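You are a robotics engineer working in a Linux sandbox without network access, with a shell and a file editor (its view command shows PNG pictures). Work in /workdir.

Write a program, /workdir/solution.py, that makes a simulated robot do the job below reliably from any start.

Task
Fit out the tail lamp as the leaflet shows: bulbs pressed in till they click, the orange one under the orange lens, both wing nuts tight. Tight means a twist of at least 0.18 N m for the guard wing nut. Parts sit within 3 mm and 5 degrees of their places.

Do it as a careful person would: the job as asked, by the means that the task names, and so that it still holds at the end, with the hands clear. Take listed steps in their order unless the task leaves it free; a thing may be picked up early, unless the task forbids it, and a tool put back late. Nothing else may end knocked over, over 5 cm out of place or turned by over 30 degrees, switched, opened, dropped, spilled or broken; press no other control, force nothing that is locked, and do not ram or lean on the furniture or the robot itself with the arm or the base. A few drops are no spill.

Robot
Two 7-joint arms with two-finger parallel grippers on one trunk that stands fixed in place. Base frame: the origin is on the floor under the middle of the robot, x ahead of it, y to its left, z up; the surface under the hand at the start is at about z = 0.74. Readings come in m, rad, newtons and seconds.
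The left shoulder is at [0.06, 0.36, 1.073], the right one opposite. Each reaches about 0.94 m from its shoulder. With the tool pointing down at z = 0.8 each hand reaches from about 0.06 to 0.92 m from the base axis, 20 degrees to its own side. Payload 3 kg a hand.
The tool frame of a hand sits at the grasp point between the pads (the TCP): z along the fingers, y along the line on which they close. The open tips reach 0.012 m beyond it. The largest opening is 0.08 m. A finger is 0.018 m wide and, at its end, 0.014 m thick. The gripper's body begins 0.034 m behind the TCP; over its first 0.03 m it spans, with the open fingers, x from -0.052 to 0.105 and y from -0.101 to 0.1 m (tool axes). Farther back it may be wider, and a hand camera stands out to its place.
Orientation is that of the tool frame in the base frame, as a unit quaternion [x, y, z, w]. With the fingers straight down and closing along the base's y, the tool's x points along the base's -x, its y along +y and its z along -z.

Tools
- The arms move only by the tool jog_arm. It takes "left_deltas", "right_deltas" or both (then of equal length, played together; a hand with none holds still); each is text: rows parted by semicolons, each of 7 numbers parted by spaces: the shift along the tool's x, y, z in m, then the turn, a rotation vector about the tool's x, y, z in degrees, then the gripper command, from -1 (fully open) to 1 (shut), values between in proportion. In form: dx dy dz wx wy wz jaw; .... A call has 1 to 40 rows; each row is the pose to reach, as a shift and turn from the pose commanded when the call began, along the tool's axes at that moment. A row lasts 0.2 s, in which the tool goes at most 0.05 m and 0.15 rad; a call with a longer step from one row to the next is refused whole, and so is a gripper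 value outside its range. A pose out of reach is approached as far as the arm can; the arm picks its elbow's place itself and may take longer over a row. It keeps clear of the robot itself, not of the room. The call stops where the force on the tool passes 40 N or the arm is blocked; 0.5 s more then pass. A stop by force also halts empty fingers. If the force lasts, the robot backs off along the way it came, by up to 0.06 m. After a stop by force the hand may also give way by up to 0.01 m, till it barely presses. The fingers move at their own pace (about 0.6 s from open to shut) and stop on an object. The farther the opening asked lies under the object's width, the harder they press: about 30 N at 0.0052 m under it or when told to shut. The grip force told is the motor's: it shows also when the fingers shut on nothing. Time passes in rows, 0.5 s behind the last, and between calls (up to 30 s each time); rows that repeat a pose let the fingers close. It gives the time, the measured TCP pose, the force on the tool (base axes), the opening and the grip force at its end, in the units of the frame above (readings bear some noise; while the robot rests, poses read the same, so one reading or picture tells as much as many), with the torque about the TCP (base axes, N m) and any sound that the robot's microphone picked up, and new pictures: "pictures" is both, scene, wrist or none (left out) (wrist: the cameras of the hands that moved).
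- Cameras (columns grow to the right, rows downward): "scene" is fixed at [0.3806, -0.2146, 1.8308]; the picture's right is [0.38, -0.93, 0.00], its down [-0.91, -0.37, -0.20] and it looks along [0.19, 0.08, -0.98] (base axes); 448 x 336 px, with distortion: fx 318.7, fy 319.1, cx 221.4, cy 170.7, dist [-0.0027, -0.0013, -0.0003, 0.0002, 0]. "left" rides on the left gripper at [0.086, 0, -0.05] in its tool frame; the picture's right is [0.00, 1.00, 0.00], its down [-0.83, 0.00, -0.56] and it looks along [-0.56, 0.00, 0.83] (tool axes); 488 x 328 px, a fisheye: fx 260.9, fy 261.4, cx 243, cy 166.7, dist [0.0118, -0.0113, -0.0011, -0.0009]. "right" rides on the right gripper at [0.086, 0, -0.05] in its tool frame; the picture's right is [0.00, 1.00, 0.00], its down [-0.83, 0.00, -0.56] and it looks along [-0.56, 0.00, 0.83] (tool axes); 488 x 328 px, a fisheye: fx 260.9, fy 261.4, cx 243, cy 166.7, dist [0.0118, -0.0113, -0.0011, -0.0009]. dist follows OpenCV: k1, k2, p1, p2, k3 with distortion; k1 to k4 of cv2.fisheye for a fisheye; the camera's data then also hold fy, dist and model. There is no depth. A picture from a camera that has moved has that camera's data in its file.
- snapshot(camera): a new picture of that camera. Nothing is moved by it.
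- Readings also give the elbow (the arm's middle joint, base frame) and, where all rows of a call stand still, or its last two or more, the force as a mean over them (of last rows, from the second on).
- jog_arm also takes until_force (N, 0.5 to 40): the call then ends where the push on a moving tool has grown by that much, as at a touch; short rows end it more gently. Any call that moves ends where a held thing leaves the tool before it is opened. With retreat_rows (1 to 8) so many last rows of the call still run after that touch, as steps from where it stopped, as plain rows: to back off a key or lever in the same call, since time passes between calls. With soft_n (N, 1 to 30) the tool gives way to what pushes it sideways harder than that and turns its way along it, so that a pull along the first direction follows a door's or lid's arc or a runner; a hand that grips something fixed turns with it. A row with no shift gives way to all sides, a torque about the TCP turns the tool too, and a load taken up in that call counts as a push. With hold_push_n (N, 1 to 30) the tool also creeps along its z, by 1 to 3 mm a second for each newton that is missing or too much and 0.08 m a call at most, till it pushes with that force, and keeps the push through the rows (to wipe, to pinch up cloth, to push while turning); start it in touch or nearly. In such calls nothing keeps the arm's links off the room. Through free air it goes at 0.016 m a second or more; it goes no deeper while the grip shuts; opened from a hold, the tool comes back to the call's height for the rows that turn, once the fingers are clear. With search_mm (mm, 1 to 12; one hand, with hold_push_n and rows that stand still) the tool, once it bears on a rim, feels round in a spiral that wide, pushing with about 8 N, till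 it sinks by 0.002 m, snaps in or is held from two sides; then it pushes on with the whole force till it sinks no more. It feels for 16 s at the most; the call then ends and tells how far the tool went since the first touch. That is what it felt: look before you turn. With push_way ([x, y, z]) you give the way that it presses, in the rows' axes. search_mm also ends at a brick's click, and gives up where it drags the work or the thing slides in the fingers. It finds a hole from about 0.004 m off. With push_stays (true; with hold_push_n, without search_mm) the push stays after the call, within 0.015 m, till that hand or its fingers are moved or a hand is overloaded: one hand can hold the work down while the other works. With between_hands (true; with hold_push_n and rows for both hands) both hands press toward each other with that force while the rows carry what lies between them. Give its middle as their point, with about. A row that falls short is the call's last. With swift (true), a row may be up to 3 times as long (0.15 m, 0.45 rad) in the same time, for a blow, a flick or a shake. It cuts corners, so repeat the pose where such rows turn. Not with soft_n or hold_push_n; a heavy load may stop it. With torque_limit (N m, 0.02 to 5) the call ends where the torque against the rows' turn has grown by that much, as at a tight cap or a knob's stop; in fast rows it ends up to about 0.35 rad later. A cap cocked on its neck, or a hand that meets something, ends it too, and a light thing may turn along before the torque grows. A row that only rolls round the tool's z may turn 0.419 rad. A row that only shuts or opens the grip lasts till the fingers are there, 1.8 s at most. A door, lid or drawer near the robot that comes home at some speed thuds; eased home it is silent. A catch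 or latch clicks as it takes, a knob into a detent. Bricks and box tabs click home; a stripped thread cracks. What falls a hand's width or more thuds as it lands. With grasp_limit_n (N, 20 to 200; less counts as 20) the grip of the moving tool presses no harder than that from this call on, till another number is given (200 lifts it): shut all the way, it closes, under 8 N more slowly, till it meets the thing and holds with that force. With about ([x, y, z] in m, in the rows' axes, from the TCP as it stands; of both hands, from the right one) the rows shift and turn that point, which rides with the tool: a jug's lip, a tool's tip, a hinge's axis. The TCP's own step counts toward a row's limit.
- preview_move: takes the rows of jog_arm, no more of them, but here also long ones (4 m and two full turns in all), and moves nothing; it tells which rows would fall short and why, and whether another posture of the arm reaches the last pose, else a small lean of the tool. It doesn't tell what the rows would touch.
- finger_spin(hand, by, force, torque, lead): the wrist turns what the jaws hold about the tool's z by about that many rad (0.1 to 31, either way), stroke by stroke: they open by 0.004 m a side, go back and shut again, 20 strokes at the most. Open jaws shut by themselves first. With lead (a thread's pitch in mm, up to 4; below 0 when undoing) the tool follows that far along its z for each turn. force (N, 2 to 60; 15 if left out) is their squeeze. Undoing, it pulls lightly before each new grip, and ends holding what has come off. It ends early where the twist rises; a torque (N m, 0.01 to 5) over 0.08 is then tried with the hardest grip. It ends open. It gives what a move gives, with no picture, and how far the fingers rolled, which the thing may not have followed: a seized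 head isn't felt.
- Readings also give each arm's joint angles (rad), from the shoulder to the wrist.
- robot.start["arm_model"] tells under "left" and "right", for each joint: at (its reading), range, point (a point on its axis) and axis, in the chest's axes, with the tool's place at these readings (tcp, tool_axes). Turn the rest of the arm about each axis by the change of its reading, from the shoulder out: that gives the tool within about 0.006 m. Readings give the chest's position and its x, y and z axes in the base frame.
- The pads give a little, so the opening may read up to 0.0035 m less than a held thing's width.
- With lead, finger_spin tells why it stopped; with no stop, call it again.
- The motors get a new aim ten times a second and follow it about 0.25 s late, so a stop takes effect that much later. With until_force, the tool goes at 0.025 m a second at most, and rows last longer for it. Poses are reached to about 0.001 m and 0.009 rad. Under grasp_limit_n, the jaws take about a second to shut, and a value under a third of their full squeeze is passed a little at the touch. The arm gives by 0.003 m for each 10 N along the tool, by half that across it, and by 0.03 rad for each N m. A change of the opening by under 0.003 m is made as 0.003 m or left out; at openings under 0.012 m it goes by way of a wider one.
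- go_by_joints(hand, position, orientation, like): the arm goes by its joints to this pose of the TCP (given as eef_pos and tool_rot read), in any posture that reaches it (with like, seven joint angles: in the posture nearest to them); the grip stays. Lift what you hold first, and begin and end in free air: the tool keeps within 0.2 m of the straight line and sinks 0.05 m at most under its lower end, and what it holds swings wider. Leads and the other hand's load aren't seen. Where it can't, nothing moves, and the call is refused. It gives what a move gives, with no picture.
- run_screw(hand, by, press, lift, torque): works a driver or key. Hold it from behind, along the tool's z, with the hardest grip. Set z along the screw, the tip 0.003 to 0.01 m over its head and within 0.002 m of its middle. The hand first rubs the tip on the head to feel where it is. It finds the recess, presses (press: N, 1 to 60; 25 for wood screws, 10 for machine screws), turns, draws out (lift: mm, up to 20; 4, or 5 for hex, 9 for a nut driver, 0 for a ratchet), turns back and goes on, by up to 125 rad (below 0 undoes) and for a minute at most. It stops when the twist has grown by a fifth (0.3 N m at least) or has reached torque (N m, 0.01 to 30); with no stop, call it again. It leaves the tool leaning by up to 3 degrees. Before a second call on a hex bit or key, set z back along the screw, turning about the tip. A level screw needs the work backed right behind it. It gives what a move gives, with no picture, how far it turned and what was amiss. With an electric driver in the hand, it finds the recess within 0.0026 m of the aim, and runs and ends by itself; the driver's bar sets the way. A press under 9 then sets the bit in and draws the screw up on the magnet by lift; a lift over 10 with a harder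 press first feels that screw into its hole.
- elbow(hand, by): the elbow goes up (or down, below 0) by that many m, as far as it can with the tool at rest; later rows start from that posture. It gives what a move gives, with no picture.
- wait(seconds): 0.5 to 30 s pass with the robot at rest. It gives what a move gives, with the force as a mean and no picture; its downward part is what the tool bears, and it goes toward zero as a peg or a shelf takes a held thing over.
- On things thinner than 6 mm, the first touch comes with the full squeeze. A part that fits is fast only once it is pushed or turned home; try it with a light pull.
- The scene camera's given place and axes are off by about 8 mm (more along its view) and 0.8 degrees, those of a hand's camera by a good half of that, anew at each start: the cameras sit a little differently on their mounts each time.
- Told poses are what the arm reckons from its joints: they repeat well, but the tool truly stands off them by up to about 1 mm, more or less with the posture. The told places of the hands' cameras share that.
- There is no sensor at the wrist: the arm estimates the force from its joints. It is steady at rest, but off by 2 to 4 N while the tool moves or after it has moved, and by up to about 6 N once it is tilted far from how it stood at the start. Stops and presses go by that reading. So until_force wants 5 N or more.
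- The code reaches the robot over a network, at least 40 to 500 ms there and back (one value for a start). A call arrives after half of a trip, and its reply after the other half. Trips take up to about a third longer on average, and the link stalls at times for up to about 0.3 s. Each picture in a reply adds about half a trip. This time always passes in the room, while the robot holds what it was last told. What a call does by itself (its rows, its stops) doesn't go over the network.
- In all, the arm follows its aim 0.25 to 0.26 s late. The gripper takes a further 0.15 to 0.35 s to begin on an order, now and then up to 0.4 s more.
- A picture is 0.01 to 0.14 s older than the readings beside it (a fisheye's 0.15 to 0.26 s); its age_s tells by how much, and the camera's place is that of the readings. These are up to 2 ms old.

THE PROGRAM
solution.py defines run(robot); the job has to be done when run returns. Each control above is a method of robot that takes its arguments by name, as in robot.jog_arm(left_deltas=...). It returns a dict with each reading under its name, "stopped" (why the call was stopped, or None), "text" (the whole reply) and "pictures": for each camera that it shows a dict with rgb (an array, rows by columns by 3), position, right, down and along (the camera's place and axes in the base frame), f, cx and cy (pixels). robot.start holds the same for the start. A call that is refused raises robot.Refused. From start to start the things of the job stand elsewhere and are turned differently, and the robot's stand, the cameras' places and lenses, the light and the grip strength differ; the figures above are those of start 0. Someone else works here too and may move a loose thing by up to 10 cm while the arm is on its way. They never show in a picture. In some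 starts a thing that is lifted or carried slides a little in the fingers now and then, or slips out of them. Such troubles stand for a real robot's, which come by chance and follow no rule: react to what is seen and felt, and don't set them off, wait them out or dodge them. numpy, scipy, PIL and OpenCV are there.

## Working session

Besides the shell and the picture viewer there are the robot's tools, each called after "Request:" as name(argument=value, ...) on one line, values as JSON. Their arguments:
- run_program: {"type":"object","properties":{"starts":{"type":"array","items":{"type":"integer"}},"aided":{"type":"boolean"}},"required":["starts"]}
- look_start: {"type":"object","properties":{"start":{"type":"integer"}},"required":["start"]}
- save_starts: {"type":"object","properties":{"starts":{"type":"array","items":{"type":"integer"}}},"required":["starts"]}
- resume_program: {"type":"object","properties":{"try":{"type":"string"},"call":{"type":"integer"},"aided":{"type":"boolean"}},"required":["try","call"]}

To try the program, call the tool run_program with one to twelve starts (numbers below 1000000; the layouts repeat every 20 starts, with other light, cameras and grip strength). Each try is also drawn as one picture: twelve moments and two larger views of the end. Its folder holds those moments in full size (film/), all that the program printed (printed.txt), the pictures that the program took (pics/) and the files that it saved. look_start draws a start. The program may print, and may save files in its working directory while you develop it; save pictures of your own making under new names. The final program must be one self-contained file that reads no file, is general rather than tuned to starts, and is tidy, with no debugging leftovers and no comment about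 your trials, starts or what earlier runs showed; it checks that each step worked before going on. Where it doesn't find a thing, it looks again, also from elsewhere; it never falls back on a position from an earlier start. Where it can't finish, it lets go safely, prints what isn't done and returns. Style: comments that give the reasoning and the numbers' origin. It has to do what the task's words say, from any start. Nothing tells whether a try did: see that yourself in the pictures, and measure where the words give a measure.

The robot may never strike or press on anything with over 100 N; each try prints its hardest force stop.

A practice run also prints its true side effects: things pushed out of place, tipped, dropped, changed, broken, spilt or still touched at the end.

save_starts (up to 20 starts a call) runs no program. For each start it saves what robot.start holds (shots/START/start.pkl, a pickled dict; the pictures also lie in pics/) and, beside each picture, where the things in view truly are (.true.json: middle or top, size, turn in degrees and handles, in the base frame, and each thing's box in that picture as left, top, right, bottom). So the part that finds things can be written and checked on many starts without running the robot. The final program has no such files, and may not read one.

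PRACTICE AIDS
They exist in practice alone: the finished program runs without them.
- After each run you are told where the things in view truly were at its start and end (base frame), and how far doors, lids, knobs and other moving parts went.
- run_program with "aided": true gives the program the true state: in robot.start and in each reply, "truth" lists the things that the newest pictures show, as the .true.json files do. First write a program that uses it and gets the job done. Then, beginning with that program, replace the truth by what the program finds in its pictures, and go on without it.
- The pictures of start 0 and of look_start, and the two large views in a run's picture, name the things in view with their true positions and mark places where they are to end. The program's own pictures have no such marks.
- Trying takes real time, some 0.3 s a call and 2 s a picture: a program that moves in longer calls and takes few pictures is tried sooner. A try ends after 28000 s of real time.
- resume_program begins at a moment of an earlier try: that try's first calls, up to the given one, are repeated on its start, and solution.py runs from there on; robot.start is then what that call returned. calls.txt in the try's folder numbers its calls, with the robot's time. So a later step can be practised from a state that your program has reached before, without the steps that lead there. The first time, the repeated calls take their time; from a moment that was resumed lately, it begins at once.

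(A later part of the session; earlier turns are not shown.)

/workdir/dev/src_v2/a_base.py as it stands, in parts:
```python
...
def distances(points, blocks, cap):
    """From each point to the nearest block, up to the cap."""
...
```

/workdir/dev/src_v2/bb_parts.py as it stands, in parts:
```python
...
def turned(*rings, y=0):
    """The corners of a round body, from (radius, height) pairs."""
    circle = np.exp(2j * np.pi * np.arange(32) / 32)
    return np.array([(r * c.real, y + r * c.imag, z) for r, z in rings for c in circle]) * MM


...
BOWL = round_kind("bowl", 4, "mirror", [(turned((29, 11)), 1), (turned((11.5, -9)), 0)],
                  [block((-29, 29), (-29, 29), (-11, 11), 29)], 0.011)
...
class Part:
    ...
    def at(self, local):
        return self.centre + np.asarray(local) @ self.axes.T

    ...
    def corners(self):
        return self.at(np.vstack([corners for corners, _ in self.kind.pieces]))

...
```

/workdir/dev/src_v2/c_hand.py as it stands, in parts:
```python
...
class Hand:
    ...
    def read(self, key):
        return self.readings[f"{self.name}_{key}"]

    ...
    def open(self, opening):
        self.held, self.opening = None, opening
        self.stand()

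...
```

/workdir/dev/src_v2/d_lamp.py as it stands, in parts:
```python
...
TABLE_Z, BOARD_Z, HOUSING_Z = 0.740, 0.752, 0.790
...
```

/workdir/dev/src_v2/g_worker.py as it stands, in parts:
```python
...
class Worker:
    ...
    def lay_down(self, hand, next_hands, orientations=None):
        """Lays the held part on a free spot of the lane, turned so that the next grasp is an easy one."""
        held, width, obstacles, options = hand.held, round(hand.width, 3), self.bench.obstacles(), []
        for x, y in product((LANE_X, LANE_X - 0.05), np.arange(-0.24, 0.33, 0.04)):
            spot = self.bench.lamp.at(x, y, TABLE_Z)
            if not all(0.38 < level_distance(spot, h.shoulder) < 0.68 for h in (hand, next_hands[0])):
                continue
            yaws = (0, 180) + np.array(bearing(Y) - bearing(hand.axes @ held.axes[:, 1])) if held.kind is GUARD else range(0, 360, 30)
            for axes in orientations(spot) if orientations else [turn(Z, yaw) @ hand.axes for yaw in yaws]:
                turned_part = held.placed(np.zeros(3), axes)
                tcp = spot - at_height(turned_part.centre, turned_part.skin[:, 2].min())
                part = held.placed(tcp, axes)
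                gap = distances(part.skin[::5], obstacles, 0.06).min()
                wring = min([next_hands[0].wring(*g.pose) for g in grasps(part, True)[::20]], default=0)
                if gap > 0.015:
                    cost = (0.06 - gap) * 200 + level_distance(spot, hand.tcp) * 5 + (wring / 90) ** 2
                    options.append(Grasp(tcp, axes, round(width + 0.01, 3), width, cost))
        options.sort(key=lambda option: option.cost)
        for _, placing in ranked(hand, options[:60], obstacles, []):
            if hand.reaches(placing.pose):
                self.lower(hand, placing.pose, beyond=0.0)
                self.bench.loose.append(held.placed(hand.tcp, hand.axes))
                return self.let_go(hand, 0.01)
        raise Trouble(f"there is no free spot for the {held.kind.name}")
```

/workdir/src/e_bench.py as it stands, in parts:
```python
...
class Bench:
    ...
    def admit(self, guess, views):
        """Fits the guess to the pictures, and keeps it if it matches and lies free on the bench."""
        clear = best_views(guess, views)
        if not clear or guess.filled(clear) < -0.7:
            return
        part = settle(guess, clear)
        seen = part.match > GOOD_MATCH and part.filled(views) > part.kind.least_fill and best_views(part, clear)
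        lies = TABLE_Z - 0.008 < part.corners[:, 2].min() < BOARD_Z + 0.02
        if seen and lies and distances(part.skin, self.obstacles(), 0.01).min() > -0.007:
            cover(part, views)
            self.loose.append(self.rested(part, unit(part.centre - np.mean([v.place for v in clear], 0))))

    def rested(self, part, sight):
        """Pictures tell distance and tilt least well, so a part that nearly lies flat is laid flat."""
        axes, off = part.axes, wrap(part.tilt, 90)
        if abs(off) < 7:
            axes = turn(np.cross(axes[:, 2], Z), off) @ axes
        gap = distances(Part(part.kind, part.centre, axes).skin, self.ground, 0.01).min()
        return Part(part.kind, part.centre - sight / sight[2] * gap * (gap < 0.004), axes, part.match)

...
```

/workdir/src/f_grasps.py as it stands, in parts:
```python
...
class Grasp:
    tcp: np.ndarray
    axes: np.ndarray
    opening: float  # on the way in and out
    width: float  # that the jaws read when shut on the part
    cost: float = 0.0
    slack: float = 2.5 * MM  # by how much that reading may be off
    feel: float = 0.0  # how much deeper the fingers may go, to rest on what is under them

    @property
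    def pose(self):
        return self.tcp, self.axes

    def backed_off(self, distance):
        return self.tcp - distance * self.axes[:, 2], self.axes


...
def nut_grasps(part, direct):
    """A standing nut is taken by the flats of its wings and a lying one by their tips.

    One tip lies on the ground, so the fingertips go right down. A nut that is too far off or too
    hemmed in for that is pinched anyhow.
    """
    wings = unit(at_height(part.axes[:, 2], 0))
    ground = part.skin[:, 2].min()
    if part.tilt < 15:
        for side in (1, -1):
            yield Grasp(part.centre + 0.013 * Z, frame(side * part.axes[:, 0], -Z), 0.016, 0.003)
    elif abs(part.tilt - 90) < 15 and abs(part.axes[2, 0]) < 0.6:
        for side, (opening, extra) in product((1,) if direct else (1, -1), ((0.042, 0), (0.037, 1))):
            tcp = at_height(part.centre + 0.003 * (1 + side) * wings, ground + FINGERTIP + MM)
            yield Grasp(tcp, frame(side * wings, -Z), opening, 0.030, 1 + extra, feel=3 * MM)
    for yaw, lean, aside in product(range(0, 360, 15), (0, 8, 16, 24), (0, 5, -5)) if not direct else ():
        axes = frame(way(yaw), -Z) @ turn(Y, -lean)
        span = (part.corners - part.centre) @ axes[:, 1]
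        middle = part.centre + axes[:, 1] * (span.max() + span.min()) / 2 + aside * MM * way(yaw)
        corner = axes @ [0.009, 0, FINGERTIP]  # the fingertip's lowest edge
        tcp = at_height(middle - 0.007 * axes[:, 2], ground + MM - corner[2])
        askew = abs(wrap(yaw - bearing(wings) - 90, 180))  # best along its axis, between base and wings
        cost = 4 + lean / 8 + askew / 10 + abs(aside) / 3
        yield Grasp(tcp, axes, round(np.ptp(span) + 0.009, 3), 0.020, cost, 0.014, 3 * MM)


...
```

View /workdir/v/m.png

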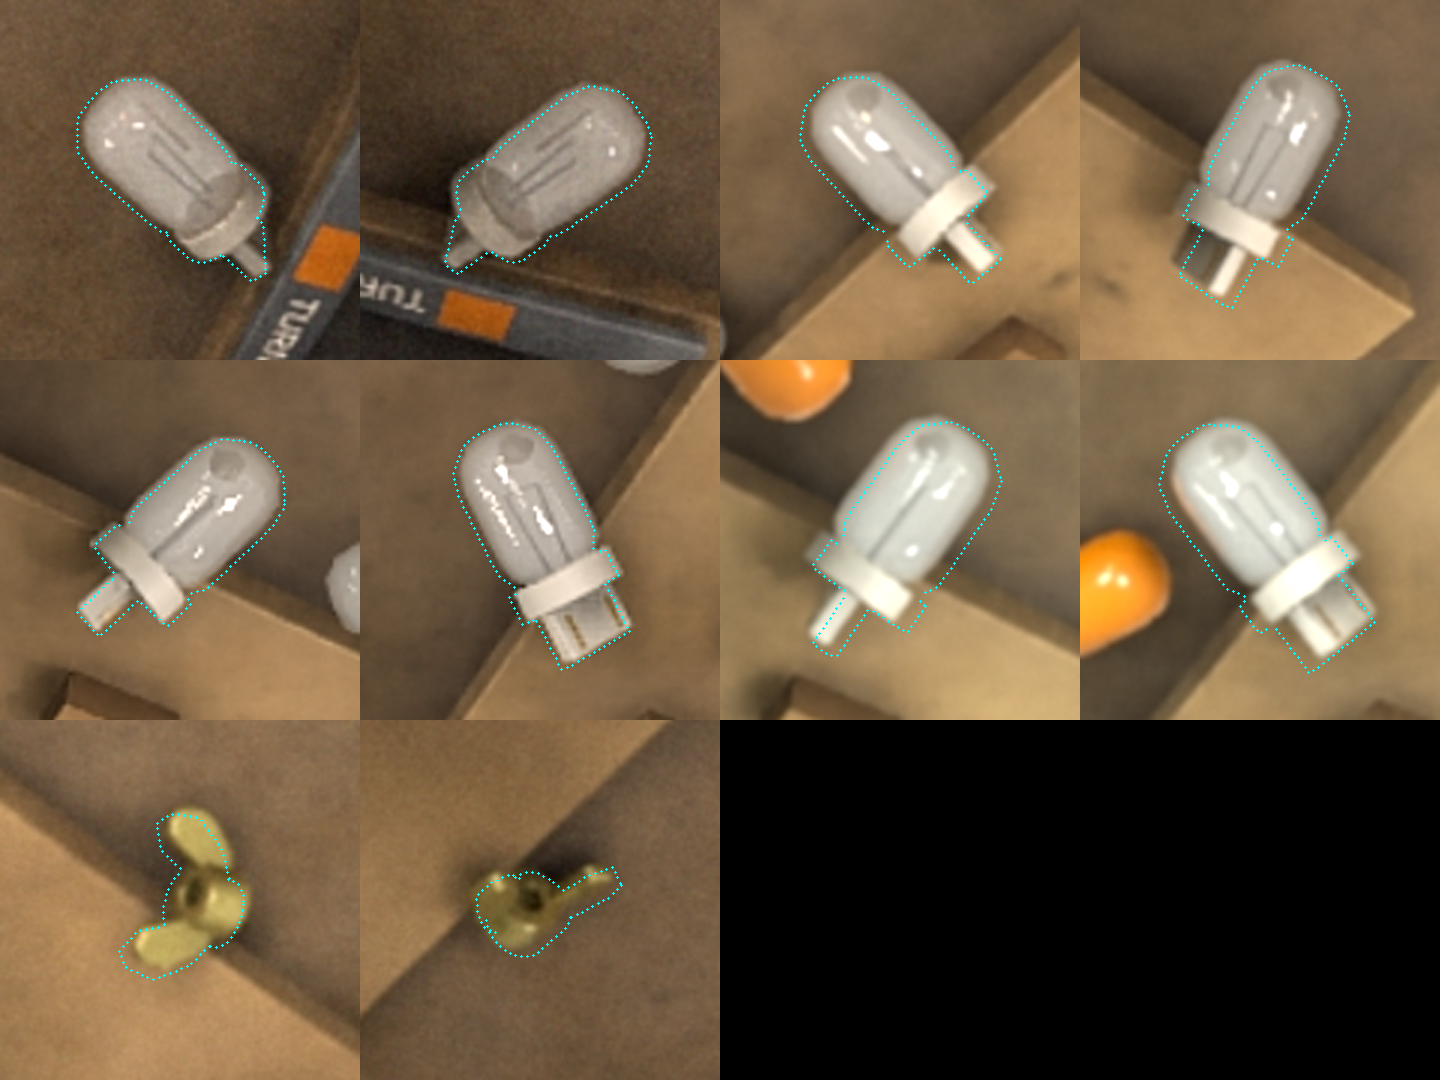

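```bash
cd /workdir && cat > dev/sub.py <<'EOF'
def sub(f,a,b):
    f='/workdir/src/'+f if '/' not in f else f
    s=open(f).read(); assert s.count(a)==1,(f,a,s.count(a)); open(f,'w').write(s.replace(a,b))
EOF
python3 - <<'EOF'
exec(open('dev/sub.py').read())
f='bb_parts.py'
sub(f,"""    @property
    def skin(self):""","""    @property
    def hull(self):
        \"\"\"The corners of the whole part; those of a bowl leave out its wall.\"\"\"
        return self.at(turned((29, -11), (29, 11))) if self.kind is BOWL else self.corners

    @property
    def skin(self):""")
f='e_bench.py'
sub(f,"distances(Part(part.kind, part.centre, axes).skin, self.ground, 0.01).min()","distances(Part(part.kind, part.centre, axes).hull, self.ground, 0.01).min()")
sub(f,"part.corners[:, 2].min() < BOARD_Z + 0.02","part.hull[:, 2].min() < BOARD_Z + 0.02")
sub('f_grasps.py',"ground = part.skin[:, 2].min()","ground = part.hull[:, 2].min()")
sub('g_worker.py',"turned_part.skin[:, 2].min()","turned_part.hull[:, 2].min()")
EOF
(python3 t4.py 0 8 > v/t4a.txt &  python3 t4.py 8 16 > v/t4b.txt; wait); cat v/t4a.txt v/t4b.txt | cut -c1-250; python3 t3.py
```

```text
018_start2 5s  MISSING [] obu 2.1/0/0.86 cbu 1.3/0/0.87 cbu 1.5/0/0.92 cbu 1.5/0/0.84 gnu 1.0/0/0.84 gnu 1.6/0/0.89 rbo 1.6/0/0.88 rbo 0.5/1/0.86 rbo 0.4/0/0.91 rbo 0.4/0/0.89 []
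018_start3 5s  MISSING [] obu 1.1/0/0.85 cbu 1.3/0/0.91 cbu 1.4/0/0.90 cbu 1.2/0/0.93 gnu 1.7/0/0.85 gnu 0.5/0/0.86 rbo 2.0/0/0.84 rbo 1.5/0/0.93 rbo 2.3/0/0.91 rbo 2.0/0/0.92 []
018_start4 6s  MISSING [] obu 1.6/0/0.83 cbu 1.2/0/0.88 cbu 1.6/0/0.85 cbu 2.0/0/0.82 gnu 0.1/0/0.83 gnu 1.2/0/0.84 rbo 0.6/0/0.76 rbo 0.6/0/0.79 rbo 0.5/0/0.81 rbo 0.4/0/0.77 []
018_start6 7s  MISSING [] obu 1.4/0/0.80 cbu 0.7/0/0.85 cbu 0.3/0/0.88 cbu 0.6/0/0.81 gnu 0.9/0/0.82 gnu 1.0/0/0.89 rbo 0.8/0/0.89 rbo 0.8/0/0.89 rbo 0.3/0/0.88 rbo 0.7/0/0.88 []
018_start7 6s  MISSING [] obu 1.0/1/0.85 cbu 0.3/0/0.92 cbu 1.2/0/0.91 cbu 0.9/0/0.90 gnu 0.3/0/0.83 gnu 0.4/0/0.82 rbo 0.6/0/0.72 rbo 0.8/0/0.81 rbo 1.4/0/0.79 rbo 0.8/0/0.84 []
018_start9 7s  MISSING [] obu 1.7/0/0.84 cbu 1.0/0/0.79 cbu 1.3/0/0.83 cbu 1.6/0/0.79 gnu 1.6/3/0.83 gnu 1.7/0/0.78 rbo 0.6/0/0.93 rbo 0.8/0/0.88 rbo 0.9/0/0.90 rbo 0.5/0/0.88 []
018_start10 6s  MISSING [] obu 0.6/0/0.73 cbu 1.3/0/0.86 cbu 1.9/1/0.88 cbu 1.5/0/0.88 gnu 2.1/0/0.89 gnu 1.5/0/0.83 rbo 1.0/0/0.88 rbo 1.0/0/0.88 rbo 1.5/0/0.92 rbo 1.5/0/0.90 []
018_start11 7s  MISSING [] obu 1.6/0/0.81 cbu 1.7/0/0.90 cbu 1.8/1/0.84 cbu 1.2/0/0.81 gnu 2.0/0/0.89 gnu 1.0/0/0.78 rbo 0.4/0/0.84 rbo 0.4/0/0.86 rbo 0.5/0/0.87 rbo 0.6/0/0.89 []
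018_start16 6s  MISSING [] obu 0.3/0/0.86 cbu 1.1/0/0.92 cbu 0.2/0/0.89 cbu 1.0/0/0.88 gnu 0.9/8/0.85 gnu 0.5/0/0.82 rbo 0.2/0/0.86 rbo 1.1/0/0.80 rbo 0.3/0/0.89 rbo 0.6/0/0.88 []
018_start17 7s  MISSING [] obu 1.0/0/0.76 cbu 0.9/0/0.88 cbu 0.8/0/0.85 cbu 0.4/0/0.83 gnu 1.5/0/0.84 gnu 2.2/0/0.69 rbo 0.4/0/0.78 rbo 0.7/0/0.81 rbo 0.7/0/0.87 rbo 0.4/0/0.85 []
018_start18 6s  MISSING [] obu 1.4/0/0.89 cbu 1.1/0/0.90 cbu 1.6/0/0.86 cbu 1.5/0/0.79 gnu 0.9/0/0.88 gnu 2.3/0/0.81 rbo 0.4/0/0.80 rbo 0.1/0/0.83 rbo 0.7/0/0.81 rbo 0.3/0/0.74 []
018_start19 6s  MISSING [] obu 1.4/0/0.81 cbu 0.8/0/0.91 cbu 1.6/1/0.89 cbu 1.4/0/0.92 gnu 1.6/0/0.81 gnu 0.7/0/0.86 rbo 0.6/0/0.84 rbo 0.5/0/0.86 rbo 0.6/0/0.88 rbo 0.7/0/0.87 []
017_start1 8s  MISSING [] obu 0.4/0/0.82 cbu 1.2/0/0.93 cbu 1.6/0/0.92 cbu 1.0/0/0.93 gnu 0.8/0/0.88 gnu 1.5/0/0.86 rbo 0.5/1/0.74 rbo 0.7/0/0.79 rbo 0.7/0/0.74 rbo 0.6/0/0.75 []
017_start5 7s  MISSING [] obu 0.3/0/0.81 cbu 0.8/0/0.93 cbu 1.1/0/0.92 cbu 0.7/0/0.82 gnu 0.7/0/0.88 gnu 0.8/0/0.90 rbo 0.7/0/0.84 rbo 0.8/0/0.86 rbo 0.9/0/0.87 rbo 0.9/0/0.89 []
017_start12 6s  MISSING [] obu 0.8/4/0.81 cbu 0.9/0/0.94 cbu 0.8/0/0.91 cbu 1.2/0/0.95 gnu 1.1/0/0.88 gnu 1.3/0/0.87 rbo 0.4/0/0.93 rbo 0.6/0/0.92 rbo 0.7/0/0.92 rbo 0.6/0/0.92 []
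017_start15 5s  MISSING [] obu 0.1/0/0.87 cbu 0.9/2/0.88 cbu 0.6/0/0.89 cbu 0.7/0/0.87 gnu 0.8/0/0.85 gnu 1.1/0/0.89 rbo 0.3/0/0.82 rbo 0.3/0/0.87 rbo 0.5/0/0.81 rbo 0.4/0/0.88 []
1 3.7s  [orange bulb direct c4.1 lean0 w19 l] [guard RELOC c1.0 lean10 w16 r] [wing nut RELOC c1.0 lean0 w30 l]
10 3.9s  [clear bulb direct c5.9 lean0 w19 l] [clear bulb RELOC c5.5 lean12 w18 r] [orange bulb RELOC c9.2 lean0 w45 l] [guard RELOC c1.3 lean13 w16 r]
11 3.4s  [orange lens direct c4.4 lean19 w56 r] [guard RELOC c1.3 lean13 w16 r] [wing nut RELOC c4.7 lean0 w20 l]
12 3.1s  [guard RELOC c2.5 lean25 w16 r] [wing nut RELOC c2.8 lean0 w30 l] [wing nut RELOC c7.1 lean16 w20 l]
15 4.9s  [orange bulb direct c3.7 lean12 w19 l] [clear bulb RELOC c9.4 lean12 w18 l] [clear bulb RELOC c11.8 lean0 w18 r] [wing nut RELOC c4.7 lean0 w20 l]
16 5.0s  [orange bulb direct c3.6 lean12 w19 l] [clear bulb RELOC c5.5 lean12 w18 l] [clear bulb RELOC c8.4 lean12 w18 r] [wing nut RELOC c1.0 lean0 w30 l] [wing nut RELOC c7.0 lean0 w20 l]
17 5.3s  [clear bulb RELOC c1.3 lean0 w19 l] [orange bulb RELOC c2.2 lean0 w19 l] [clear bulb RELOC c11.0 lean12 w18 l] [guard RELOC c3.4 lean34 w16 r] [wing nut RELOC c4.5 lean0 w20 l] [wing nut RELOC c12.8 lean16 w20 l]
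18 4.2s  [clear bulb RELOC c10.1 lean12 w18 r] [wing nut RELOC c1.0 lean0 w30 l]
19 3.8s  [orange bulb RELOC c11.6 lean0 w18 r] [wing nut RELOC c1.0 lean0 w30 l]
2 4.1s  [clear bulb RELOC c3.2 lean0 w19 l]
3 3.9s  [orange bulb direct c3.2 lean12 w19 l] [guard direct c3.3 lean0 w14 r] [wing nut RELOC c1.0 lean0 w30 l]
4 3.5s  [clear bulb direct c5.7 lean12 w19 l] [guard direct c3.1 lean0 w14 r]
5 3.9s  [clear bulb RELOC c0.0 lean0 w19 l] [clear bulb RELOC c4.4 lean0 w19 l] [orange bulb RELOC c5.5 lean12 w18 r] [guard RELOC c3.4 lean34 w16 r] [wing nut RELOC c10.8 lean24 w20 l]
6 3.6s  [clear bulb direct c3.3 lean0 w19 l] [orange bulb RELOC c0.0 lean0 w19 l] [guard RELOC c1.3 lean13 w16 l] [wing nut RELOC c5.3 lean0 w20 l]
7 3.3s  [guard RELOC c1.6 lean16 w16 l]
9 4.2s  [clear bulb RELOC c0.0 lean0 w19 l] [clear bulb RELOC c10.1 lean0 w45 l] [guard RELOC c1.0 lean10 w16 r] [wing nut RELOC c6.7 lean0 w20 l]
```

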